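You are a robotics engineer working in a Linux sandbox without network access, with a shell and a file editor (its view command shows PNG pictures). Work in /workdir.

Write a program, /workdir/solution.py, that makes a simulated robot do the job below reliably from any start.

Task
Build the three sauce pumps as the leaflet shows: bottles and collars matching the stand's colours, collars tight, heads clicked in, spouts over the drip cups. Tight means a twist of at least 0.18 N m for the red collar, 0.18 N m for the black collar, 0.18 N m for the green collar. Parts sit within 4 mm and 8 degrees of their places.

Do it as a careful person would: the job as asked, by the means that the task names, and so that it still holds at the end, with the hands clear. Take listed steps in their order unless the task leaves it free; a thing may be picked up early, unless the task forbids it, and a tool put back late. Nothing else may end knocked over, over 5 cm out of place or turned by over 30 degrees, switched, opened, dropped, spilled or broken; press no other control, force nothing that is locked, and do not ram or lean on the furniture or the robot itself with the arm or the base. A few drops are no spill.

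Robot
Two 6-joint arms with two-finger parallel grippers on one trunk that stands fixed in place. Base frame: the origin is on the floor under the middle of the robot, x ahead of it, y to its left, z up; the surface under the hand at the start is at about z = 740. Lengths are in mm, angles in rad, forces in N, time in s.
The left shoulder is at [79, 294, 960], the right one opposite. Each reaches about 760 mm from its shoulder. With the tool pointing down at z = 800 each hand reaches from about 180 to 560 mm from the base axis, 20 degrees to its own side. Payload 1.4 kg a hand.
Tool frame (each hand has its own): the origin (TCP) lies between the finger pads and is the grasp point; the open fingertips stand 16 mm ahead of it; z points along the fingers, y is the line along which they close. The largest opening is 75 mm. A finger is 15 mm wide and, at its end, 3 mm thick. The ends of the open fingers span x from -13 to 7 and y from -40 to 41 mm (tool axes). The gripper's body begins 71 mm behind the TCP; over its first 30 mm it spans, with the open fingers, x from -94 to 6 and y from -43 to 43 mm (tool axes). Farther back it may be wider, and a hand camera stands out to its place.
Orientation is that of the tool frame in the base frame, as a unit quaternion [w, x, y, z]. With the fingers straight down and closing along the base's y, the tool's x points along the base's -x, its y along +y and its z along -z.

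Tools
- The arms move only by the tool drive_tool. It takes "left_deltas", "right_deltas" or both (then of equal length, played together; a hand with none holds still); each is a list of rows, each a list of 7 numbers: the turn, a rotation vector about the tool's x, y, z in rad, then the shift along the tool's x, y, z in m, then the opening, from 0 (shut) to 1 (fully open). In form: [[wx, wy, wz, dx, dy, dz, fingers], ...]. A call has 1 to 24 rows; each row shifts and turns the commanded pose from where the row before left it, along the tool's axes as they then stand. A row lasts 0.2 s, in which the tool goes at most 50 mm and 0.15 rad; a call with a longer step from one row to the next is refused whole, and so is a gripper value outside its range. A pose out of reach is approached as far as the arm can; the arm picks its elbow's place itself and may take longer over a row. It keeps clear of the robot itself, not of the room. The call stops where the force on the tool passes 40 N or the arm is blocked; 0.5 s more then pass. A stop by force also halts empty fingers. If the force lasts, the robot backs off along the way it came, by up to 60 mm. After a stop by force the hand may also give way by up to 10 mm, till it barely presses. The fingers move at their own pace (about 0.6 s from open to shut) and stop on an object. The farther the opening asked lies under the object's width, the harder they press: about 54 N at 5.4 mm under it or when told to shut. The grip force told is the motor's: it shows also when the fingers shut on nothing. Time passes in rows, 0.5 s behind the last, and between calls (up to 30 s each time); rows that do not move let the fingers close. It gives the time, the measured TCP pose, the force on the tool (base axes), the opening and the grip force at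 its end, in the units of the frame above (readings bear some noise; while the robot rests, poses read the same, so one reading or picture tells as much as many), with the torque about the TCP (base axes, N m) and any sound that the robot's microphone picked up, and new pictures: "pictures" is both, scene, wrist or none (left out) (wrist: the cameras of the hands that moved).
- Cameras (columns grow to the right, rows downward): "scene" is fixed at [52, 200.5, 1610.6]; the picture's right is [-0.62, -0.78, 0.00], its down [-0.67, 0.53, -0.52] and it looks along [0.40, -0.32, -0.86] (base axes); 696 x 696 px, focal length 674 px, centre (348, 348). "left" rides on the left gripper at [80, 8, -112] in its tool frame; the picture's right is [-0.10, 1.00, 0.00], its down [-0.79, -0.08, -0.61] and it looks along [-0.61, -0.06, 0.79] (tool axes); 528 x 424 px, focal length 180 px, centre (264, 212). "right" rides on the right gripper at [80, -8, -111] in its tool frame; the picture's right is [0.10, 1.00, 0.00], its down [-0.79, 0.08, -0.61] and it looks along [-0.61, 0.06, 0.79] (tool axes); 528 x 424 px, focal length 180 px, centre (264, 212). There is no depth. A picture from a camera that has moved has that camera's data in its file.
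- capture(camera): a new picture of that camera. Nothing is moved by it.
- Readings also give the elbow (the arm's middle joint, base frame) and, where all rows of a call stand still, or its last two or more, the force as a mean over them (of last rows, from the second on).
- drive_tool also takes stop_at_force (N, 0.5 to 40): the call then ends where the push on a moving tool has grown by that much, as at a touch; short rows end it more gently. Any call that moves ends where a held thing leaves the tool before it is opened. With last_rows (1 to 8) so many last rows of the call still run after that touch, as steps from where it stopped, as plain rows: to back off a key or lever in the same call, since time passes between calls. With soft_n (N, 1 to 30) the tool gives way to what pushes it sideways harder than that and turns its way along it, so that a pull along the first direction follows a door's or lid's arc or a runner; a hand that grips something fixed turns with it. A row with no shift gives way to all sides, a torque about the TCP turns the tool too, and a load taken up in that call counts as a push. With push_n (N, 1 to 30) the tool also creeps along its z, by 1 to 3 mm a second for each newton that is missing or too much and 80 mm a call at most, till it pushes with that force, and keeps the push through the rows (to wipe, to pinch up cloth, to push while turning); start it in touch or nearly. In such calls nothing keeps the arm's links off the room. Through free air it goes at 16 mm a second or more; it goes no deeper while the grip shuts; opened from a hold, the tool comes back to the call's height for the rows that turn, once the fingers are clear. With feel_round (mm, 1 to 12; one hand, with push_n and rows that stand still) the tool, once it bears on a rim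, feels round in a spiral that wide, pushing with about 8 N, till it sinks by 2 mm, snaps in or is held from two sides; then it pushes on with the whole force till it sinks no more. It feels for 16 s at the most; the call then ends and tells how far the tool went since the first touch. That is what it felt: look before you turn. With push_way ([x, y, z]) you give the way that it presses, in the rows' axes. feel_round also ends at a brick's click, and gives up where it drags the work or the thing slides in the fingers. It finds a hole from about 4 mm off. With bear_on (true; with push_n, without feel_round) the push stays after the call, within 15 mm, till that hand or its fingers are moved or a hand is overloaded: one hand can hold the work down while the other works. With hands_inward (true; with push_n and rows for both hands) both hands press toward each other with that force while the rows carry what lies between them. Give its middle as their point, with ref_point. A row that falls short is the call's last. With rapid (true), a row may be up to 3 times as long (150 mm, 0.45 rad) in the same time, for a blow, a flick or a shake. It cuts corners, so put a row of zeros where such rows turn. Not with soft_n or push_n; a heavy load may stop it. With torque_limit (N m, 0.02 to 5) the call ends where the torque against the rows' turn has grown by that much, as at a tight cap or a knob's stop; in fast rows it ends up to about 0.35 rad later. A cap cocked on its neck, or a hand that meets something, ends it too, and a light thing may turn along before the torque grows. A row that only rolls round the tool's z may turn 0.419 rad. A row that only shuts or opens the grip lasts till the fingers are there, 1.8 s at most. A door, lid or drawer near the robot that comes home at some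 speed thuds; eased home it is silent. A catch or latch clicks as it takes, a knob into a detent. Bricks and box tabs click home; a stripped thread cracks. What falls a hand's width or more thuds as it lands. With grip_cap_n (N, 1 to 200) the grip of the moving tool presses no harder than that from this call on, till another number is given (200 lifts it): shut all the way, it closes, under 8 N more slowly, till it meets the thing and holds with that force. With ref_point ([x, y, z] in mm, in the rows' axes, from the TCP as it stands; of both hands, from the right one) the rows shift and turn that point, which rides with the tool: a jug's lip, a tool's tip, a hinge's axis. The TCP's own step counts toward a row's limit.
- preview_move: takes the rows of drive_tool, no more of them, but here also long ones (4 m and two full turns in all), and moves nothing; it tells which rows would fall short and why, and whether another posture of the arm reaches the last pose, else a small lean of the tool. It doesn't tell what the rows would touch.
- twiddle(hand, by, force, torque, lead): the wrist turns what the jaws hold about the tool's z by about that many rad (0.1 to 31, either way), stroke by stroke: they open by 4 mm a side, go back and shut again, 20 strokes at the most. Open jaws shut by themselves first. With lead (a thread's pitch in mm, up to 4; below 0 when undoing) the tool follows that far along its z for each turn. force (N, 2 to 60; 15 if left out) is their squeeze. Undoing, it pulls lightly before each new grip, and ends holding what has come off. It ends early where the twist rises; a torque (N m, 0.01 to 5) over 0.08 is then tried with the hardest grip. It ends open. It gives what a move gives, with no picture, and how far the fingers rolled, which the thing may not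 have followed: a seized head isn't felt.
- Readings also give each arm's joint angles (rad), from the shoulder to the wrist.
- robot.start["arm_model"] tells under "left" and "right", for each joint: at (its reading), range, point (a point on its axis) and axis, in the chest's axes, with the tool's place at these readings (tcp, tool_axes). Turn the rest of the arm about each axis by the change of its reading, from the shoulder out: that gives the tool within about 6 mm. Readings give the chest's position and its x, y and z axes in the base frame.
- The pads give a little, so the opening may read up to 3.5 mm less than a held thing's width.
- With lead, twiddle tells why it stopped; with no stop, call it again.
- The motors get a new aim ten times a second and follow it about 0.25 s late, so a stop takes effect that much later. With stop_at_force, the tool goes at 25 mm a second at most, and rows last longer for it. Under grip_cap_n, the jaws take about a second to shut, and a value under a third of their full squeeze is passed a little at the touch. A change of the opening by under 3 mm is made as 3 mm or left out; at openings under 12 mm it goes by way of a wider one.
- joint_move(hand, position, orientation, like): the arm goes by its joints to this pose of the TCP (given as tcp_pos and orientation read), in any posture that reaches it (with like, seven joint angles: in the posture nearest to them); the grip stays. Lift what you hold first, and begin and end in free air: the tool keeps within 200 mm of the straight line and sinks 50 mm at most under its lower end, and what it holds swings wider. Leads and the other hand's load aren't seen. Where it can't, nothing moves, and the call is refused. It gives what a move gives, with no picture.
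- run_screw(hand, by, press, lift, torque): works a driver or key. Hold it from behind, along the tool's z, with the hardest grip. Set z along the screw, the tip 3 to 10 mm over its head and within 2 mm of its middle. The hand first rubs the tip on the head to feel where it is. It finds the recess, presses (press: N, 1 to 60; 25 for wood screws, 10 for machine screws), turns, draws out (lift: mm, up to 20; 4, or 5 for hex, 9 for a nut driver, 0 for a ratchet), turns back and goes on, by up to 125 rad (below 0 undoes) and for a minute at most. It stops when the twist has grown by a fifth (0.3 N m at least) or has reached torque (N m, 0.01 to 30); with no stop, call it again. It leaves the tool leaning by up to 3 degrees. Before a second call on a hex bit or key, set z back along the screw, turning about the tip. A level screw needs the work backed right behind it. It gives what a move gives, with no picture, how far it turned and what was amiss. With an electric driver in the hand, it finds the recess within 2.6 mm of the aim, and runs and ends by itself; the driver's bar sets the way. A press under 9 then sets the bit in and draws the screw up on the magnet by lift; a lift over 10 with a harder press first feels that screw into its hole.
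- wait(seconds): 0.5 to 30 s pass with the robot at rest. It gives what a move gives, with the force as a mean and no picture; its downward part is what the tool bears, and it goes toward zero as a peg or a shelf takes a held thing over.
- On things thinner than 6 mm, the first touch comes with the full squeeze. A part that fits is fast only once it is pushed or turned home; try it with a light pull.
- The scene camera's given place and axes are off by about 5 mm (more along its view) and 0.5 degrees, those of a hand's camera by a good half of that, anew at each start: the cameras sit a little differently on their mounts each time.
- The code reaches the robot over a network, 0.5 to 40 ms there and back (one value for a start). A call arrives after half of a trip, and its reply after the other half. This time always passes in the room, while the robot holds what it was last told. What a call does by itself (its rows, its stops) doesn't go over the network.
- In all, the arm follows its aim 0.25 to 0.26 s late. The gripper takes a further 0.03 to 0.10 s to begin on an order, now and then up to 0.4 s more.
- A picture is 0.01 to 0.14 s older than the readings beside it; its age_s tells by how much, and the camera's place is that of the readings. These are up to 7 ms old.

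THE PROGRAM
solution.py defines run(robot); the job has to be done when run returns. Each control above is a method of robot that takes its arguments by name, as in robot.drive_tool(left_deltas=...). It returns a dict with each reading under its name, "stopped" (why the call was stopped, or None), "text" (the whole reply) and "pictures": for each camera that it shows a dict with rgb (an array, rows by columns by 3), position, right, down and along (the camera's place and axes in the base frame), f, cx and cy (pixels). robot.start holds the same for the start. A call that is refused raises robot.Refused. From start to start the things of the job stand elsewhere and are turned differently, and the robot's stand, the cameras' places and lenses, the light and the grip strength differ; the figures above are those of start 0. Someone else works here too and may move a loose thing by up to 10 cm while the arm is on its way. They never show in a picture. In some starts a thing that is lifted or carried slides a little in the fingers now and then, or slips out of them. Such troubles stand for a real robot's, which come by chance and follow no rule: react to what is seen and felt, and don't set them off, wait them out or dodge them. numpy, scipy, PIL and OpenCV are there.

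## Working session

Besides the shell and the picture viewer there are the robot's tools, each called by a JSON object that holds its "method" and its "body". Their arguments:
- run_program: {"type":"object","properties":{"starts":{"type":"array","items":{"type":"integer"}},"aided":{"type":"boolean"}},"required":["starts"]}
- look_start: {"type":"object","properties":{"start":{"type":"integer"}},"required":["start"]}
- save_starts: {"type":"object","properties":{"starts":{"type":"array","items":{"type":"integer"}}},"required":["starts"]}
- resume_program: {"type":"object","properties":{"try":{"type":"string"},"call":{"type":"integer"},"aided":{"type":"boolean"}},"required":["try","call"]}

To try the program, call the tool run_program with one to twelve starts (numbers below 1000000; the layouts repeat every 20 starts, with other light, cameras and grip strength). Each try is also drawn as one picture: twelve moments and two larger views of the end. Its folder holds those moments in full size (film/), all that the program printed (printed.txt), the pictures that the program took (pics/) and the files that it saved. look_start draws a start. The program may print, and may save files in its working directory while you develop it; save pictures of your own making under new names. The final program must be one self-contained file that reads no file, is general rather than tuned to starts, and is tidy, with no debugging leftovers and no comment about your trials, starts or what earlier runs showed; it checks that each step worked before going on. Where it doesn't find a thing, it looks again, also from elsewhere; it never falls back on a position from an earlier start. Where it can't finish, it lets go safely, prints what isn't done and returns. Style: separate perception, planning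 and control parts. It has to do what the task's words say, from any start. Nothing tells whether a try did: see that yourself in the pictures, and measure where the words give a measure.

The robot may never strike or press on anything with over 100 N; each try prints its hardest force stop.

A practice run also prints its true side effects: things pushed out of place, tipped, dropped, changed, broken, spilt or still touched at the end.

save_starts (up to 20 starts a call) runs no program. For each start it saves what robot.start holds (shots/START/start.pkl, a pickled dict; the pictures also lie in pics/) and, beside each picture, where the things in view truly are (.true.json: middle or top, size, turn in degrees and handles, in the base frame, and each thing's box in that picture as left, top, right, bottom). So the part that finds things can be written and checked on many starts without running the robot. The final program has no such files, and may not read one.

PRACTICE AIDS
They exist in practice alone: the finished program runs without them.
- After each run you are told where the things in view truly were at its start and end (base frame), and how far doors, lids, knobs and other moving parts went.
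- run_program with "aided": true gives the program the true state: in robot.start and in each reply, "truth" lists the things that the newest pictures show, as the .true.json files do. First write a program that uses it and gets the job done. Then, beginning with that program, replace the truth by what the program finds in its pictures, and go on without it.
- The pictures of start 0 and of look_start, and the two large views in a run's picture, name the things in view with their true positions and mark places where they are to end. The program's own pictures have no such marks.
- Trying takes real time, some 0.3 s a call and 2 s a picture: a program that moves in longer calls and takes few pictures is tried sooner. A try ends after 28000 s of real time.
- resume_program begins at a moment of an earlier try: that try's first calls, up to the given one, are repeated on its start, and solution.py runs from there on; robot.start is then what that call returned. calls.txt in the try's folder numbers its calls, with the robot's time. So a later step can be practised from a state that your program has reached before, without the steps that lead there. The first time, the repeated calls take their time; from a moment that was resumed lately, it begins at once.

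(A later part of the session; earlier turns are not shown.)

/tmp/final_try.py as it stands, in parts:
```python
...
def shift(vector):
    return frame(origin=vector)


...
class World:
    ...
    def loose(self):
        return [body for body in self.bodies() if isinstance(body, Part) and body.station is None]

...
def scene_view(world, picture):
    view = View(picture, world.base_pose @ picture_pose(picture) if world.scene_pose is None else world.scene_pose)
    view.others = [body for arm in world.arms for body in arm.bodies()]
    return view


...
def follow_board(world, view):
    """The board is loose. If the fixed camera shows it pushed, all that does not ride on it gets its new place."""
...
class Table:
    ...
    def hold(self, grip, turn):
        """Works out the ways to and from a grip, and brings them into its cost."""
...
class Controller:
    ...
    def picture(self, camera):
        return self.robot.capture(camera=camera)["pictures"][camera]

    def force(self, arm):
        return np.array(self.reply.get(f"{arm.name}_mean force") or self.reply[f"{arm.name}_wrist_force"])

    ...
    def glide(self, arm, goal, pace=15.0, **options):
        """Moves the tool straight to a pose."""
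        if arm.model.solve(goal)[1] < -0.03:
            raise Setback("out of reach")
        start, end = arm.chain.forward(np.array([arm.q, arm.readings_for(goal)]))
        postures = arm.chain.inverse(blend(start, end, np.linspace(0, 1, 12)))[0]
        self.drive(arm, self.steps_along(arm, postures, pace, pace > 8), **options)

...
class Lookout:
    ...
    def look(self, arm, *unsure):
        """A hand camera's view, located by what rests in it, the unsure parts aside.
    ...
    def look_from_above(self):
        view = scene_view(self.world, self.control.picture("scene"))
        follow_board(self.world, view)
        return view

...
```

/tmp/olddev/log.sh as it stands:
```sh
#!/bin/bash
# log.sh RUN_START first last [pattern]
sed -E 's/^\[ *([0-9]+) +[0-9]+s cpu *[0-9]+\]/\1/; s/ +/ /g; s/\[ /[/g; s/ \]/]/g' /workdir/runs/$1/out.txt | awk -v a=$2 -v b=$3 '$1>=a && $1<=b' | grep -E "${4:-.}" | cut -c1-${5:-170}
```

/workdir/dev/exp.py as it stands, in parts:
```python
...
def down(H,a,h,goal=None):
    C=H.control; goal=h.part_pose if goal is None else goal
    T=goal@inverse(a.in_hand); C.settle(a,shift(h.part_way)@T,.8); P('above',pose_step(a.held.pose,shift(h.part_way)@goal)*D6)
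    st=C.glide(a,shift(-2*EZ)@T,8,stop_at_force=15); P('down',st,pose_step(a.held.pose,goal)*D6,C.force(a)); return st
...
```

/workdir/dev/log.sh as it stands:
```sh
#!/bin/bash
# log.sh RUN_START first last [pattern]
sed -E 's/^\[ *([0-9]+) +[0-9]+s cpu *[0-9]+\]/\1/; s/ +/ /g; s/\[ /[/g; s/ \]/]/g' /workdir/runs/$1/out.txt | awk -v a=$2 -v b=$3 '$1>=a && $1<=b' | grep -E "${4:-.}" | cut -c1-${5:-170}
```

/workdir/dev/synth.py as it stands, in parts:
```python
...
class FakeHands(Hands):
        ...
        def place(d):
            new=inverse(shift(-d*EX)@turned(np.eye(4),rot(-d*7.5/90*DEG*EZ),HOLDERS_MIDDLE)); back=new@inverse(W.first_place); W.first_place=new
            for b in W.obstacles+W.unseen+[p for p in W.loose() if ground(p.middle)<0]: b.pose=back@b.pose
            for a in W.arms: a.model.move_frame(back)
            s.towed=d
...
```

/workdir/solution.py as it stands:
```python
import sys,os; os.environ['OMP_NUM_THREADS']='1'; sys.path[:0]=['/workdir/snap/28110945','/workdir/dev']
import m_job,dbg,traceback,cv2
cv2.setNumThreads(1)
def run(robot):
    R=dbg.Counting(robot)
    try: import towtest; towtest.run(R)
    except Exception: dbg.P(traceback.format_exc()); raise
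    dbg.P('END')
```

{"method": "run_program", "body": {"starts": [200,206,208,215], "aided": true}}

```text
start 200: the program ran to its end; ended at 336 s after 284 calls; force stops 0; side effects: none; picture: runs/057_start200/film.png
truly, at the start (base frame, mm): red bottle middle [504.0, 114.0, 802.0], turned 72.0 degrees; pump tube middle [582.0, -368.0, 765.0], turned 13.0 degrees; drip cup middle [320.0, -197.0, 756.0], turned 167.0 degrees; black bottle middle [608.0, 36.0, 802.0], turned 72.0 degrees; pump tube middle [410.0, -356.0, 762.0], turned -51.0 degrees; spring middle [672.0, -324.0, 747.0], turned -90.0 degrees; drip cup middle [469.0, 10.0, 760.0], turned 178.0 degrees; green bottle middle [610.0, 115.0, 802.0], turned -90.0 degrees; pump tube middle [615.0, -500.0, 816.0], turned -90.0 degrees; spring middle [471.0, -542.0, 768.0], turned -133.0 degrees; drip cup middle [365.0, 26.0, 760.0], turned -90.0 degrees; red collar middle [359.0, 131.0, 758.0], turned -92.0 degrees; pump head middle [377.0, -428.0, 760.0], turned -178.0 degrees; black collar middle [301.0, -17.0, 748.0], turned 26.0 degrees; pump head middle [383.0, -271.0, 760.0], turned 85.0 degrees; green collar middle [430.0, 136.0, 758.0], turned -90.0 degrees
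truly, at the end (base frame, mm): red bottle middle [510.0, 114.0, 802.0], turned 71.0 degrees; pump tube middle [573.0, -369.0, 765.0], turned 10.0 degrees; spring middle [673.0, -444.0, 758.0], turned 175.0 degrees; drip cup middle [373.0, -153.0, 760.0], turned -168.0 degrees; black bottle middle [612.0, 33.0, 802.0], turned 70.0 degrees; pump tube middle [405.0, -353.0, 762.0], turned -52.0 degrees; spring middle [672.0, -324.0, 747.0], turned -90.0 degrees; drip cup middle [474.0, 12.0, 760.0], turned 176.0 degrees; green bottle middle [617.0, 113.0, 802.0], turned -91.0 degrees; pump tube middle [604.0, -502.0, 816.0], turned -93.0 degrees; spring middle [460.0, -539.0, 768.0], turned -134.0 degrees; drip cup middle [370.0, 31.0, 760.0], turned -92.0 degrees; red collar middle [368.0, 136.0, 758.0], turned -94.0 degrees; pump head middle [369.0, -423.0, 760.0], turned -179.0 degrees; black collar middle [364.0, -69.0, 758.0], turned 18.0 degrees; pump head middle [379.0, -267.0, 760.0], turned 83.0 degrees

start 206: the program ran to its end; ended at 329 s after 278 calls; force stops 0; side effects: none; picture: runs/057_start206/film.png
truly, at the start (base frame, mm): red bottle middle [523.0, 59.0, 802.0], turned 139.0 degrees; pump tube middle [529.0, -278.0, 761.0], turned 55.0 degrees; spring middle [441.0, -303.0, 768.0], turned 111.0 degrees; drip cup middle [634.0, -85.0, 760.0], turned -45.0 degrees; black bottle middle [610.0, 60.0, 802.0], turned -90.0 degrees; pump tube middle [556.0, -391.0, 762.0], turned 103.0 degrees; spring middle [681.0, -418.0, 758.0], turned 24.0 degrees; drip cup middle [354.0, 24.0, 760.0], turned 11.0 degrees; green bottle middle [723.0, 155.0, 767.0], turned 179.0 degrees; pump tube middle [596.0, -517.0, 755.0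], turned 56.0 degrees; spring middle [417.0, -494.0, 768.0], turned -130.0 degrees; drip cup middle [339.0, -119.0, 760.0], turned -48.0 degrees; red collar middle [573.0, 205.0, 758.0], turned 97.0 degrees; pump head middle [638.0, -245.0, 760.0], turned -82.0 degrees; black collar middle [320.0, 139.0, 755.0], turned -116.0 degrees; pump head middle [338.0, -197.0, 754.0], turned 106.0 degrees
truly, at the end (base frame, mm): red bottle middle [526.0, 59.0, 802.0], turned 137.0 degrees; pump tube middle [521.0, -277.0, 762.0], turned 56.0 degrees; spring middle [432.0, -299.0, 768.0], turned 109.0 degrees; drip cup middle [632.0, -88.0, 760.0], turned -47.0 degrees; black bottle middle [613.0, 58.0, 802.0], turned -92.0 degrees; pump tube middle [544.0, -389.0, 762.0], turned 94.0 degrees; spring middle [681.0, -418.0, 758.0], turned 24.0 degrees; drip cup middle [357.0, 31.0, 760.0], turned 9.0 degrees; green bottle middle [723.0, 155.0, 767.0], turned 179.0 degrees; pump tube middle [658.0, -522.0, 751.0], turned 39.0 degrees; spring middle [401.0, -489.0, 768.0], turned -133.0 degrees; drip cup middle [353.0, -417.0, 760.0], turned -179.0 degrees; red collar middle [582.0, 204.0, 758.0], turned 95.0 degrees; pump head middle [631.0, -247.0, 760.0], turned -84.0 degrees; black collar middle [304.0, 146.0, 748.0], turned -129.0 degrees; pump head middle [377.0, -72.0, 760.0], turned -70.0 degrees

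start 208: the program ran to its end; ended at 238 s after 108 calls; force stops 0; side effects: none; picture: runs/057_start208/film.png
truly, at the start (base frame, mm): red bottle middle [498.0, 57.0, 802.0], turned -103.0 degrees; pump tube middle [654.0, -407.0, 755.0], turned 27.0 degrees; spring middle [668.0, -314.0, 753.0], turned 139.0 degrees; drip cup middle [365.0, -180.0, 760.0], turned -90.0 degrees; black bottle middle [601.0, -18.0, 802.0], turned 72.0 degrees; pump tube middle [664.0, -247.0, 752.0], turned -25.0 degrees; spring middle [405.0, -364.0, 768.0], turned 25.0 degrees; drip cup middle [390.0, -91.0, 760.0], turned -19.0 degrees; green bottle middle [683.0, 77.0, 792.0], turned 1.0 degrees; pump tube middle [615.0, -550.0, 816.0], turned -90.0 degrees; spring middle [551.0, -649.0, 758.0], turned 138.0 degrees; drip cup middle [325.0, -10.0, 758.0], turned -87.0 degrees; red collar middle [349.0, 55.0, 758.0], turned -10.0 degrees; pump head middle [384.0, -413.0, 760.0], turned -23.0 degrees; black collar middle [464.0, -73.0, 758.0], turned 18.0 degrees; pump head middle [392.0, -274.0, 760.0], turned 84.0 degrees
truly, at the end (base frame, mm): pump tube middle [654.0, -407.0, 755.0], turned 27.0 degrees; spring middle [668.0, -314.0, 753.0], turned 139.0 degrees; drip cup middle [365.0, -180.0, 760.0], turned -90.0 degrees; black bottle middle [601.0, -18.0, 802.0], turned 72.0 degrees; pump tube middle [664.0, -247.0, 752.0], turned -25.0 degrees; spring middle [405.0, -364.0, 768.0], turned 25.0 degrees; drip cup middle [390.0, -91.0, 760.0], turned -19.0 degrees; green bottle middle [683.0, 77.0, 792.0], turned 1.0 degrees; pump tube middle [615.0, -550.0, 816.0], turned -90.0 degrees; spring middle [551.0, -649.0, 758.0], turned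 138.0 degrees; drip cup middle [305.0, -35.0, 750.0], turned -69.0 degrees; red collar middle [349.0, 55.0, 758.0], turned -10.0 degrees; pump head middle [384.0, -413.0, 760.0], turned -23.0 degrees; black collar middle [464.0, -73.0, 758.0], turned 18.0 degrees; pump head middle [392.0, -274.0, 760.0], turned 84.0 degrees; green collar middle [430.0, 86.0, 758.0], turned -90.0 degrees

start 215: the program ran to its end; ended at 281 s after 237 calls; force stops 0; side effects: none; picture: runs/057_start215/film.png
truly, at the start (base frame, mm): red bottle middle [548.0, 156.0, 802.0], turned 59.0 degrees; pump tube middle [346.0, -277.0, 762.0], turned 112.0 degrees; spring middle [385.0, -356.0, 768.0], turned 54.0 degrees; drip cup middle [257.0, -124.0, 750.0], turned -129.0 degrees; black bottle middle [424.0, 99.0, 802.0], turned 28.0 degrees; pump tube middle [565.0, -395.0, 816.0], turned -90.0 degrees; spring middle [611.0, -409.0, 758.0], turned -177.0 degrees; drip cup middle [341.0, 16.0, 760.0], turned -26.0 degrees; green bottle middle [638.0, 201.0, 792.0], turned 170.0 degrees; pump tube middle [565.0, -450.0, 816.0], turned -90.0 degrees; spring middle [362.0, -486.0, 768.0], turned 73.0 degrees; drip cup middle [259.0, 66.0, 750.0], turned 15.0 degrees; red collar middle [300.0, 141.0, 758.0], turned 37.0 degrees; pump head middle [322.0, -200.0, 760.0], turned 170.0 degrees; black collar middle [463.0, 201.0, 758.0], turned -60.0 degrees; pump head middle [485.0, -316.0, 760.0], turned -38.0 degrees
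truly, at the end (base frame, mm): red bottle middle [552.0, 154.0, 802.0], turned 58.0 degrees; pump tube middle [343.0, -275.0, 762.0], turned 111.0 degrees; spring middle [383.0, -355.0, 768.0], turned 53.0 degrees; drip cup middle [325.0, -91.0, 760.0], turned 23.0 degrees; black bottle middle [427.0, 98.0, 802.0], turned 28.0 degrees; pump tube middle [561.0, -397.0, 816.0], turned -91.0 degrees; spring middle [611.0, -409.0, 758.0], turned -177.0 degrees; drip cup middle [344.0, 17.0, 760.0], turned -27.0 degrees; green bottle middle [638.0, 201.0, 792.0], turned 170.0 degrees; pump tube middle [560.0, -452.0, 816.0], turned -91.0 degrees; spring middle [358.0, -484.0, 768.0], turned 72.0 degrees; drip cup middle [312.0, -393.0, 760.0], turned -101.0 degrees; red collar middle [304.0, 143.0, 758.0], turned 36.0 degrees; pump head middle [321.0, -198.0, 760.0], turned 169.0 degrees; black collar middle [468.0, 200.0, 758.0], turned -60.0 degrees; pump head middle [483.0, -317.0, 760.0], turned -39.0 degrees
```

```bash
cd /workdir; for r in runs/057_*; do echo "$(basename $r) $(grep -h "towed" $r/out.txt | sed 's/.*towed//' | tr '\n' ' ')"; done; dev/log.sh 057_start200 0 999 "TOW| tow " 120 | cut -c1-80 | awk 'NR%2==1'
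```

```text
057_start200  [-0.    0.   14.12 87.61 38.45  0.  ]  [-0.    0.    0.72 -5.26  1.24  0.  ]  [-0.    0.    1.65  1.   -1.34  0.  ] 
057_start206  [-0.    0.   14.06 88.3  38.79 -0.  ]  [-0.    0.    1.   -3.41  1.74 -0.  ]  [-0.    0.    2.05  3.35 -1.8  -0.  ] 
057_start208 
057_start215  [ 0.   -0.   10.12 67.53 22.96  0.  ]  [ 0.   -0.    0.42 -2.73  1.03  0.  ]  [ 0.   -0.    0.77 -0.43  0.12  0.  ] 
82 TOW OUT 155
142 tow [-155. 0. 0.] [10. -0.1 -0.5] 0.0 0.01
146 tow [-143.52 -1.89 0.] [12.3 1. -0.5] 1.01 -0.04
150 tow [-118.14 -6.15 0.] [12.4 -1.5 -1.3] 3.23 -0.14
154 tow [-92.43 -7.87 0.] [10.1 0.5 -3.] 5.49 -0.1
158 tow [-63.77 -8.89 0.] [11.6 -0.7 -4.3] 8.04 -0.05
162 tow [-41.48 -7.83 0.] [8.8 0.6 -2.] 10.08 -0.03
166 tow [-15.74 -4.71 0.] [10.2 3. -9.7] 12.5 0.02
170 tow [-7.9 -3.22 0.] [13.3 0.2 -6.5] 13.26 0.21
174 tow [-5.39 -2.67 0.] [12.9 2.3 -1.3] 13.52 0.14
185 TOW BACK
195 tow [151.03 36.49 0.] [-11.6 1.5 1.8] 14.12 0.15
199 tow [144.52 33.84 0.] [-17.8 0.7 -0.6] 13.51 0.38
203 tow [122.76 25.4 0.] [-10.6 -3.1 -1.4] 11.5 0.46
207 tow [96.62 16.27 0.] [-10. -2.4 -3.5] 9.12 0.43
211 tow [76.82 11.26 0.] [-13.8 -2. -4.8] 7.39 0.33
215 tow [52.69 6.34 0.] [-13.6 -2.7 -3.8] 5.36 0.28
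219 tow [32.88 2.44 0.] [-17.4 -2. -4.3] 3.63 0.26
223 tow [11.01 1.33 0.] [-19.2 0.1 -3.8] 1.82 0.13
227 tow [1.59 0.82 0.] [-15.1 -1.7 -2.9] 1.02 0.14
231 tow [1.59 0.82 0.] [-15.3 -3.3 -1.2] 1.02 0.14
235 tow [-2.05 0.77 0.] [-15.5 -2.9 -1.6] 0.72 0.09
252 tow [-5.26 1.62 -0.] [7.1 -0.6 2.4] 0.72 -0.25
256 tow [-5.26 1.62 -0.] [9.3 -2.1 -0.1] 0.72 -0.28
260 tow [-5.26 1.62 -0.] [9.5 -1.4 0.5] 0.72 -0.3
264 tow [-5.26 1.62 -0.] [10.9 -3.9 -0.4] 0.72 -0.33
268 tow [-5.26 1.62 -0.] [11.6 -3.3 0.7] 0.72 -0.33
272 tow [-2.3 0.56 -0.] [13.4 -4.8 -0.8] 1.16 -0.34
276 tow [-2.3 0.56 -0.] [11.9 -3.3 -0.3] 1.16 -0.34
```

```bash
cd /workdir && dev/e <<'E'
sub('l_skills','''            control.glide(arm, shift(step + TOWING_GIVE * control.force(arm)[2] * EZ) @ arm.tool, 4)
            self.lookout.look_from_above()
''','''            control.glide(arm, shift(step) @ arm.tool, 4)
            self.lookout.look_from_above(towed=True)
''')
sub('l_skills','''        control.glide(arm, shift(hold.hand_way) @ arm.tool)
        self.lookout.look_from_above()
        self.lookout.look(arm)
        P('  towed\'''','''        control.glide(arm, shift(hold.hand_way) @ arm.tool)
        self.lookout.look_from_above(towed=True)
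        self.lookout.look(arm)
        P('  towed\'''')
sub('l_skills',''' to get there instead. The hand gives way up and down.
''',''' to get there instead.
''')
sub('l_skills','TOWING_GRIP, TOWING_STEP, TOWING_GIVE = 45, 12.0, 0.25','TOWING_GRIP, TOWING_STEP = 45, 12.0')
sub('k_looking','''    def look_from_above(self):
        view = scene_view(self.world, self.control.picture("scene"))
        follow_board(self.world, view)
''','''    def look_from_above(self, towed=False):
        view = scene_view(self.world, self.control.picture("scene"))
        follow_board(self.world, view, towed)
''')
sub('e_world','''def follow_board(world, view):
    """The board is loose. If the fixed camera shows it pushed, all that does not ride on it gets its new place."""
''','''def follow_board(world, view, towed):
    """The board is loose. If the fixed camera shows it pushed, all that does not ride on it gets its new place.

    Unless it is being towed, the view has to show that clearly.
    """
''')
sub('e_world','still.support + 0.08)','still.support + (0.01 if towed else 0.08))')
E
grep -n "follow_board\|look_from_above" dev/*.py | head; python dev/mk.py towtest; dev/log.sh 057_start208 70 110 . 200 | grep -v " look\|standing\|upright"
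```

```text
91 found green bottle [193.08 316.39 42.13] up 1.0 [19.22 5.99] 468 | true-est [-0.08 0.61 -0.13] tilt 0 (est 0) yaw 1.0 age 0
91 found tube [164. -167.82 5.75] up 0.02 [17.18 6.77] 403 | true-est [-0. 0.82 -0.75] tilt 89 (est 89) yaw 27.0 age 0
91 found tube [174.62 -6.72 1.75] up 0.13 [15.06 6.39] 525 | true-est [-0.62 -0.28 0.25] tilt 82 (est 82) yaw -25.0 age 0
91 found spring [177.07 -74.1 2.58] up 0.3 [17.46 5.44] 231 | true-est [0.93 0.1 0.42] tilt 70 (est 73) yaw 139.0 age 0
91 STOCK missing
91 TOW OUT 155
91 PLAN take drip cup [-164.84 230.02 8.64] 0.21 r(-171,230,19 w45 tilt15) r(-122,-263,22 w45 tilt30)
95 refit drip cup [-0.23 1.1 -0.18 -1.1 -2.57 -5.39] 78 0.09
95 SETBACK the drip cup is not where it was [-164.84 230.02 8.64]
108 refit drip cup [0.04 -0.04 -0.02 0.01 0.16 -0.23] 186 0.79
108 refit red collar [-0.04 0.05 0.01 -0.13 0.23 -0.14] 240 0.89
108 refit black collar [-0.07 -0.01 -0.02 0.09 0.08 -0.1] 158 0.73
108 refit green collar [-0.12 0.02 0.01 0.07 0.3 -0.17] 197 0.81
108 found drip cup [-184.71 205.21 0.16] up 1.0 [24.1 7.92] 253 | true-est [-0.29 -0.21 -0.16] tilt 0 (est 0) yaw -69.0 age 0
108 FAINT missing
108 SEARCHED [-164.84 230.02 8.64] missing
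108 TOW BACK
108 END
```

{"method": "run_program", "body": {"starts": [200,206,215,217], "aided": true}}

```text
start 200: the program ran to its end; ended at 324 s after 273 calls; force stops 0; side effects: none; picture: runs/058_start200/film.png
truly, at the start (base frame, mm): red bottle middle [504.0, 114.0, 802.0], turned 72.0 degrees; pump tube middle [582.0, -368.0, 765.0], turned 13.0 degrees; drip cup middle [320.0, -197.0, 756.0], turned 167.0 degrees; black bottle middle [608.0, 36.0, 802.0], turned 72.0 degrees; pump tube middle [410.0, -356.0, 762.0], turned -51.0 degrees; spring middle [672.0, -324.0, 747.0], turned -90.0 degrees; drip cup middle [469.0, 10.0, 760.0], turned 178.0 degrees; green bottle middle [610.0, 115.0, 802.0], turned -90.0 degrees; pump tube middle [615.0, -500.0, 816.0], turned -90.0 degrees; spring middle [471.0, -542.0, 768.0], turned -133.0 degrees; drip cup middle [365.0, 26.0, 760.0], turned -90.0 degrees; red collar middle [359.0, 131.0, 758.0], turned -92.0 degrees; pump head middle [377.0, -428.0, 760.0], turned -178.0 degrees; black collar middle [301.0, -17.0, 748.0], turned 26.0 degrees; pump head middle [383.0, -271.0, 760.0], turned 85.0 degrees; green collar middle [430.0, 136.0, 758.0], turned -90.0 degrees
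truly, at the end (base frame, mm): red bottle middle [508.0, 114.0, 802.0], turned 71.0 degrees; pump tube middle [574.0, -369.0, 765.0], turned 11.0 degrees; spring middle [673.0, -444.0, 758.0], turned 175.0 degrees; drip cup middle [369.0, -151.0, 760.0], turned 124.0 degrees; black bottle middle [610.0, 33.0, 802.0], turned 70.0 degrees; pump tube middle [403.0, -352.0, 762.0], turned -52.0 degrees; spring middle [672.0, -324.0, 747.0], turned -90.0 degrees; drip cup middle [472.0, 12.0, 760.0], turned 176.0 degrees; green bottle middle [615.0, 113.0, 802.0], turned -92.0 degrees; pump tube middle [602.0, -502.0, 816.0], turned -92.0 degrees; spring middle [459.0, -539.0, 768.0], turned -134.0 degrees; drip cup middle [369.0, 31.0, 760.0], turned -92.0 degrees; red collar middle [366.0, 136.0, 758.0], turned -94.0 degrees; pump head middle [368.0, -423.0, 760.0], turned -179.0 degrees; black collar middle [368.0, -58.0, 758.0], turned 16.0 degrees; pump head middle [378.0, -267.0, 760.0], turned 83.0 degrees

start 206: the program ran to its end; ended at 305 s after 258 calls; force stops 0; side effects: none; picture: runs/058_start206/film.png
truly, at the start (base frame, mm): red bottle middle [523.0, 59.0, 802.0], turned 139.0 degrees; pump tube middle [529.0, -278.0, 761.0], turned 55.0 degrees; spring middle [441.0, -303.0, 768.0], turned 111.0 degrees; drip cup middle [634.0, -85.0, 760.0], turned -45.0 degrees; black bottle middle [610.0, 60.0, 802.0], turned -90.0 degrees; pump tube middle [556.0, -391.0, 762.0], turned 103.0 degrees; spring middle [681.0, -418.0, 758.0], turned 24.0 degrees; drip cup middle [354.0, 24.0, 760.0], turned 11.0 degrees; green bottle middle [723.0, 155.0, 767.0], turned 179.0 degrees; pump tube middle [596.0, -517.0, 755.0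], turned 56.0 degrees; spring middle [417.0, -494.0, 768.0], turned -130.0 degrees; drip cup middle [339.0, -119.0, 760.0], turned -48.0 degrees; red collar middle [573.0, 205.0, 758.0], turned 97.0 degrees; pump head middle [638.0, -245.0, 760.0], turned -82.0 degrees; black collar middle [320.0, 139.0, 755.0], turned -116.0 degrees; pump head middle [338.0, -197.0, 754.0], turned 106.0 degrees
truly, at the end (base frame, mm): red bottle middle [526.0, 57.0, 802.0], turned 138.0 degrees; pump tube middle [526.0, -279.0, 762.0], turned 53.0 degrees; spring middle [438.0, -302.0, 768.0], turned 110.0 degrees; drip cup middle [636.0, -89.0, 760.0], turned -47.0 degrees; black bottle middle [614.0, 57.0, 802.0], turned -91.0 degrees; pump tube middle [551.0, -391.0, 762.0], turned 94.0 degrees; spring middle [681.0, -418.0, 758.0], turned 24.0 degrees; drip cup middle [359.0, 26.0, 760.0], turned 9.0 degrees; green bottle middle [723.0, 155.0, 767.0], turned 179.0 degrees; pump tube middle [658.0, -521.0, 751.0], turned 37.0 degrees; spring middle [409.0, -492.0, 768.0], turned -132.0 degrees; drip cup middle [373.0, -75.0, 760.0], turned -22.0 degrees; red collar middle [581.0, 204.0, 758.0], turned 98.0 degrees; pump head middle [637.0, -248.0, 760.0], turned -83.0 degrees; black collar middle [305.0, 147.0, 748.0], turned -129.0 degrees; pump head middle [378.0, -321.0, 760.0], turned -72.0 degrees

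start 215: the program ran to its end; ended at 306 s after 250 calls; force stops 0; side effects: none; picture: runs/058_start215/film.png
truly, at the start (base frame, mm): red bottle middle [548.0, 156.0, 802.0], turned 59.0 degrees; pump tube middle [346.0, -277.0, 762.0], turned 112.0 degrees; spring middle [385.0, -356.0, 768.0], turned 54.0 degrees; drip cup middle [257.0, -124.0, 750.0], turned -129.0 degrees; black bottle middle [424.0, 99.0, 802.0], turned 28.0 degrees; pump tube middle [565.0, -395.0, 816.0], turned -90.0 degrees; spring middle [611.0, -409.0, 758.0], turned -177.0 degrees; drip cup middle [341.0, 16.0, 760.0], turned -26.0 degrees; green bottle middle [638.0, 201.0, 792.0], turned 170.0 degrees; pump tube middle [565.0, -450.0, 816.0], turned -90.0 degrees; spring middle [362.0, -486.0, 768.0], turned 73.0 degrees; drip cup middle [259.0, 66.0, 750.0], turned 15.0 degrees; red collar middle [300.0, 141.0, 758.0], turned 37.0 degrees; pump head middle [322.0, -200.0, 760.0], turned 170.0 degrees; black collar middle [463.0, 201.0, 758.0], turned -60.0 degrees; pump head middle [485.0, -316.0, 760.0], turned -38.0 degrees
truly, at the end (base frame, mm): red bottle middle [553.0, 153.0, 802.0], turned 58.0 degrees; pump tube middle [343.0, -275.0, 762.0], turned 111.0 degrees; spring middle [382.0, -355.0, 768.0], turned 53.0 degrees; drip cup middle [322.0, -85.0, 760.0], turned -67.0 degrees; black bottle middle [428.0, 98.0, 802.0], turned 27.0 degrees; pump tube middle [560.0, -397.0, 816.0], turned -91.0 degrees; spring middle [611.0, -409.0, 758.0], turned -177.0 degrees; drip cup middle [345.0, 17.0, 760.0], turned -27.0 degrees; green bottle middle [638.0, 201.0, 792.0], turned 170.0 degrees; pump tube middle [559.0, -452.0, 816.0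], turned -92.0 degrees; spring middle [357.0, -484.0, 768.0], turned 72.0 degrees; drip cup middle [311.0, -420.0, 760.0], turned -65.0 degrees; red collar middle [306.0, 143.0, 758.0], turned 36.0 degrees; pump head middle [322.0, -197.0, 760.0], turned 169.0 degrees; black collar middle [470.0, 200.0, 758.0], turned -61.0 degrees; pump head middle [482.0, -317.0, 760.0], turned -39.0 degrees

start 217: the program ran to its end; ended at 340 s after 267 calls; force stops 0; side effects: none; picture: runs/058_start217/film.png
truly, at the start (base frame, mm): red bottle middle [566.0, 72.0, 802.0], turned -176.0 degrees; pump tube middle [419.0, -365.0, 762.0], turned -91.0 degrees; spring middle [596.0, -402.0, 768.0], turned -120.0 degrees; drip cup middle [259.0, -77.0, 754.0], turned 32.0 degrees; black bottle middle [588.0, -58.0, 802.0], turned -100.0 degrees; pump tube middle [593.0, -164.0, 762.0], turned 145.0 degrees; spring middle [510.0, -333.0, 768.0], turned 83.0 degrees; drip cup middle [294.0, 40.0, 760.0], turned -78.0 degrees; green bottle middle [442.0, 197.0, 802.0], turned 110.0 degrees; pump tube middle [605.0, -484.0, 800.0], turned 32.0 degrees; spring middle [402.0, -531.0, 758.0], turned 85.0 degrees; drip cup middle [303.0, 117.0, 760.0], turned -141.0 degrees; red collar middle [380.0, 40.0, 758.0], turned -90.0 degrees; pump head middle [329.0, -169.0, 760.0], turned 162.0 degrees; black collar middle [380.0, 113.0, 758.0], turned -90.0 degrees; pump head middle [334.0, -290.0, 760.0], turned 140.0 degrees
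truly, at the end (base frame, mm): red bottle middle [569.0, 69.0, 802.0], turned -177.0 degrees; pump tube middle [416.0, -365.0, 762.0], turned -91.0 degrees; spring middle [593.0, -404.0, 768.0], turned -120.0 degrees; drip cup middle [318.0, -41.0, 760.0], turned 143.0 degrees; black bottle middle [589.0, -60.0, 802.0], turned -99.0 degrees; pump tube middle [615.0, -186.0, 751.0], turned 177.0 degrees; spring middle [507.0, -334.0, 768.0], turned 82.0 degrees; drip cup middle [323.0, -440.0, 760.0], turned -161.0 degrees; green bottle middle [447.0, 196.0, 802.0], turned 109.0 degrees; pump tube middle [607.0, -484.0, 800.0], turned 32.0 degrees; spring middle [402.0, -531.0, 758.0], turned 85.0 degrees; drip cup middle [307.0, 118.0, 760.0], turned -142.0 degrees; red collar middle [383.0, 40.0, 758.0], turned -91.0 degrees; pump head middle [329.0, -168.0, 760.0], turned 161.0 degrees; black collar middle [384.0, 113.0, 758.0], turned -91.0 degrees; pump head middle [333.0, -288.0, 760.0], turned 139.0 degrees
```

```bash
cd /workdir; for r in runs/058_*; do echo "$(basename $r) $(grep -h "towed" $r/out.txt | sed 's/.*towed//' | tr '\n' ' ')"; done; dev/log.sh 058_start206 0 999 "TOW| tow " 120 | cut -c1-80 | tail -24
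```

```text
058_start200  [-0.    0.   14.03 88.81 38.5   0.  ]  [-0.    0.    0.76 -3.03  1.91  0.  ]  [-0.    0.    1.67  2.77 -1.32  0.  ] 
058_start206  [-0.    0.   13.85 87.77 38.07 -0.  ]  [-0.    0.    0.85 -3.62  2.44 -0.  ]  [-0.    0.    1.33 -0.63  0.66 -0.  ] 
058_start215  [ 0.   -0.   10.41 67.99 23.96  0.  ]  [ 0.   -0.    0.67 -2.84  2.27  0.  ]  [ 0.   -0.    0.99 -0.74  0.04  0.  ] 
058_start217  [-0.   -0.    9.02 59.93 18.73  0.  ]  [-0.    0.    0.27 -4.04  1.69  0.  ]  [-0.    0.    0.8  -0.66  0.34  0.  ] 
194 tow [81.19 13.39 -0.] [-13.3 -4.1 -6.7] 7.66 0.42
196 tow [68.73 10.49 -0.] [-12.8 -1.8 -7.3] 6.6 0.37
198 tow [54.56 7.69 -0.] [-10.1 -2.8 -6.8] 5.44 0.34
200 tow [42.64 5.75 0.] [-11. -3.4 -9.4] 4.44 0.34
202 tow [31.06 4.19 0.] [-10.1 -2.9 -10.4] 3.46 0.31
204 tow [19.15 2.83 0.] [-18.4 -0.5 -9.] 2.45 0.21
206 tow [7.48 2.03 0.] [-16. -0.2 -11.2] 1.48 0.25
208 tow [4.79 2.04 0.] [-17.9 -0.4 -10.] 1.25 0.25
210 tow [1.31 1.91 0.] [-18.4 -0.2 -11.4] 0.95 0.28
212 tow [0.19 1.88 0.] [-12. -4. -11.8] 0.85 0.34
226 tow [-3.62 2.89 -0.] [-5.09 0.52 -0.05] 0.85 0.07
228 tow [-3.62 2.89 -0.] [8.8 -1.2 0.6] 0.85 -0.05
230 tow [-3.62 2.89 -0.] [8.7 -3.5 2.5] 0.85 -0.07
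232 tow [-3.62 2.89 -0.] [6.5 -3.8 2.8] 0.85 -0.12
234 tow [-3.62 2.89 -0.] [10.8 -5.6 0.6] 0.85 -0.07
236 tow [-3.62 2.89 -0.] [8.1 -7.1 0.9] 0.85 -0.09
238 tow [-3.62 2.89 -0.] [7.5 -6. 0.9] 0.85 -0.09
240 tow [-3.62 2.89 -0.] [9.2 -6.2 0.6] 0.85 -0.1
242 tow [-3.62 2.89 -0.] [7.6 -8.8 -0.2] 0.85 -0.1
244 tow [-3.62 2.89 -0.] [10.6 -7.5 0.9] 0.85 -0.1
246 tow [-3.62 2.89 -0.] [9.4 -9.5 1.1] 0.85 -0.06
248 tow [-3.62 2.89 -0.] [9. -9.5 -0.5] 0.85 -0.12
250 tow [-3.62 2.89 -0.] [13.1 -10.1 -0.5] 0.85 -0.12
252 tow [-0.64 1.36 -0.] [6.3 -10.3 -0.1] 1.33 -0.08
```

```bash
cd /workdir && dev/log.sh 058_start200 0 999 "TOW| tow |eased|BOARD|towed" 140 | cut -c1-100 | tail -32
```

```text
213 tow [9.94 2.32 0.] [-9.9 -3.2 -15.1] 1.58 0.25
215 BOARD MOVED [0. -0. 0.5 3.68 0.87 -0.] 0.3 0.79
215 tow [4.04 1.75 0.] [-10.1 -4.9 -15.3] 1.08 0.32
217 BOARD MOVED [0. -0. 0.1 0.75 0.05 -0.] 0.73 0.8
217 tow [2.85 1.77 0.] [-11.3 -4. -14.1] 0.98 0.2
219 BOARD MOVED [0. -0. 0.22 1.54 0.51 -0.] 0.58 0.8
219 tow [0.35 1.41 0.] [-10.2 -4.4 -14.5] 0.76 0.23
220 eased [1.44 -5.51 -5.81]
225 towed [-0. 0. 0.76 -3.03 1.91 0.]
233 tow [-3.03 2.3 -0.] [0.43 -0.08 0.71] 0.76 0.09
235 tow [-3.03 2.3 -0.] [3.6 -0.9 0.6] 0.76 0.03
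237 tow [-3.03 2.3 -0.] [6.4 -1.4 -0.2] 0.76 -0.02
239 tow [-3.03 2.3 -0.] [6.8 -3.7 -0.4] 0.76 -0.07
241 tow [-3.03 2.3 -0.] [8.6 -4.2 0.4] 0.76 -0.02
243 tow [-3.03 2.3 -0.] [9.9 -4.5 -0.2] 0.76 -0.01
245 tow [-3.03 2.3 -0.] [7.3 -5.3 0.7] 0.76 0.02
247 tow [-3.03 2.3 -0.] [6.7 -6.2 0.5] 0.76 0.05
249 tow [-3.03 2.3 -0.] [8. -7.8 -0.5] 0.76 0.02
251 tow [-3.03 2.3 -0.] [7.5 -7.4 0.6] 0.76 0.03
253 tow [-3.03 2.3 -0.] [8.7 -7.7 -0.2] 0.76 0.09
255 tow [-3.03 2.3 -0.] [9.5 -8.2 -0.4] 0.76 0.04
257 tow [-3.03 2.3 -0.] [8.5 -10.1 -0.5] 0.76 0.1
259 tow [-3.03 2.3 -0.] [9.7 -8.3 0.] 0.76 0.07
261 BOARD MOVED [0. -0. -0.11 -0.69 0.6 -0.] 0.74 0.81
261 tow [-2.34 1.76 -0.] [5.8 -10.2 0.3] 0.87 0.21
263 tow [-2.34 1.76 -0.] [9.2 -10. 0.1] 0.87 0.12
265 BOARD MOVED [0. -0. -0.11 -0.72 0.42 -0.] 0.75 0.81
265 tow [-1.62 1.39 -0.] [11. -11.3 -3.1] 0.98 0.12
267 BOARD MOVED [0. -0. -0.69 -4.37 2.23 -0.] 0.18 0.81
267 tow [2.75 -0.44 -0.] [6.5 -9. 0.9] 1.67 0.2
268 eased [-0.72 -4.4 -0.52]
273 towed [-0. 0. 1.67 2.77 -1.32 0.]
```

```bash
cd /workdir
dev/log.sh 055_start270 160 235 "PLAN|SETBACK|ENTERED|DOWN|in hand|slip|on rim|miss|at grip|shut" 150 | cut -c1-130 | head -40; echo; dev/log.sh 055_start272 858 925 "PLAN|SETBACK|refit head|at grip|room|shut|rival" 190
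```

```text
161 at grip [0.02 -0.06 2.1 0.51 -0.92 0.98] [-7.6 -6.4 1.8]
164 shut 31.2 32.4 40.4
165 in hand green bottle [1.04 1.02 -0.42 0.28 -0.43 0.22]
167 slip? 52 0.37 53 0.39 1.72
167 PLAN leave green bottle [198.2 316.86 84.67] 1.62 r(52,-74,103 w32 tilt71)
169 slip? 53 0.4 53 0.43 0.74
171 miss [-0.48 0.88 0.81] [-0.19 0.11]
173 ENTERED 5.01 of 36.3 from [-0.09 -1. 5.81] 
174 on rim at [0.37 1.98 -4.32]
174 slip? 38 0.49 37 0.6 3.61
177 miss [-1.08 -0.25 -1.63] [0.4 -0.32]
179 ENTERED 5.19 of 36.3 from [0.78 -3.05 1.87] 
180 on rim at [-0.2 2.95 -3.94]
180 slip? 46 0.32 38 0.59 4.56
180 in hand green bottle [0.25 2.5 0.13 0.54 -0.04 0.18]
180 in hand green bottle [0.03 -0.09 0.07 0.02 -0.07 0.02]
183 miss [-3.14 0.15 -3.82] [0.91 -0.62]
185 miss [-0.17 -0.73 -0.15] [0.05 0.2]
187 ENTERED 7.26 of 36.3 from [0.29 -2.15 3.35] 
189 on rim at [1.3 1.57 -6.02]
189 slip? 37 0.59 37 0.6 1.18
192 miss [-0.08 2.16 -0.6] [0.19 -0.57]
194 miss [0.04 1.3 -0.04] [-0.05 -0.37]
196 miss [1.47 1.31 0.56] [-0.12 -0.21]
198 miss [0.08 0.5 -0.5] [0.09 -0.07]
200 ENTERED 6.19 of 36.3 from [-1.07 -4.16 3.] 
201 on rim at [0.64 0.33 -5.29]
201 slip? 37 0.59 37 0.61 0.98
204 miss [0.69 2.92 -1.87] [0.04 -0.62]
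206 miss [0.35 0.77 -0.46] [-0.02 -0.35]
208 ENTERED 5.22 of 36.3 from [-1.76 1.61 3.04] 
209 on rim at [-0.12 2.93 -3.86]
209 slip? 45 0.43 41 0.6 4.32
212 miss [-0.4 -2.46 -1.78] [0.41 -0.18]
214 miss [-0.4 0. -0.07] [0.27 -0.1]
215 ENTERED -0.04 of 36.3 from [-0.88 -5.03 3.43] 
216 on rim at [-2.03 -1.56 1.32]
216 slip? 52 0.29 52 0.46 5.37
218 PLAN leave green bottle [54.29 -76.56 117.38] 1.63 r(-83,242,96 w32 tilt73)
220 slip? 41 0.39 41 0.41 1.05

865 PLAN take head [-145.46 -214.14 4.77] 6.77 r(-181,-202,15 w28 tilt23) r(53,-92,168 w28 tilt75)
869 refit head [1.31 -1.38 0.32 0.43 -0.5 -0.17] 119 0.84
869 room 2.66 1.95
872 refit head [-0.4 0.26 0.24 1.44 -0.35 -0.43] 46 0.82
872 at grip [-0.15 0.29 0.48 1.35 0.13 -1.95] [-7.1 6.2 22.4]
872 SETBACK the way to the head is blocked [-143.59 -215. 4.18]
888 refit head [-0.12 0.11 0.29 -1.16 -0.05 0.51] 319 0.73
888 PLAN take head [-144.74 -215.05 4.69] 9.51 r(-180,-204,15 w28 tilt24) r(53,-92,168 w28 tilt75)
892 refit head [0.49 -0.37 0.07 0.41 -0.1 -0.29] 116 0.79
892 room 2.12 1.73
895 refit head [-0.45 -0.02 -0.22 0.91 -0.12 -0.35] 45 0.81
895 at grip [-0.2 0.12 -0.31 0.42 -0.19 -2.43] [-9.3 6.5 26.5]
895 SETBACK the way to the head is blocked [-143.42 -215.27 4.05]
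910 refit head [-0.05 0.27 0.25 -1.5 0.23 0.62] 349 0.73
910 PLAN take head [-144.92 -215.05 4.67] 11.76 r(-169,-194,15 w28 tilt31) r(-87,212,25 w28 tilt31) r(-84,208,26 w28 tilt21) r(50,-91,157 w28 tilt90)
914 refit head [0.09 0.31 -0.05 0.08 -0.07 0.13] 157 0.76
914 room 3.89 4.01
917 refit head [-0.73 1.16 0.49 -0.38 0.25 -0.16] 84 0.74
917 at grip [-0.55 0.84 0.22 -0.47 -0.05 0.9] [-3.5 -0.6 1.9]
920 shut 26.4 28.0 43.2
923 PLAN leave head [-147.02 -217.97 49.05] 8.98 r(-87,212,25 w27 tilt30) r(-84,208,26 w28 tilt21) r(50,-91,157 w28 tilt90)
```

```bash
cd /workdir && python dev/mk.py dev
```

```text
(no output)
```

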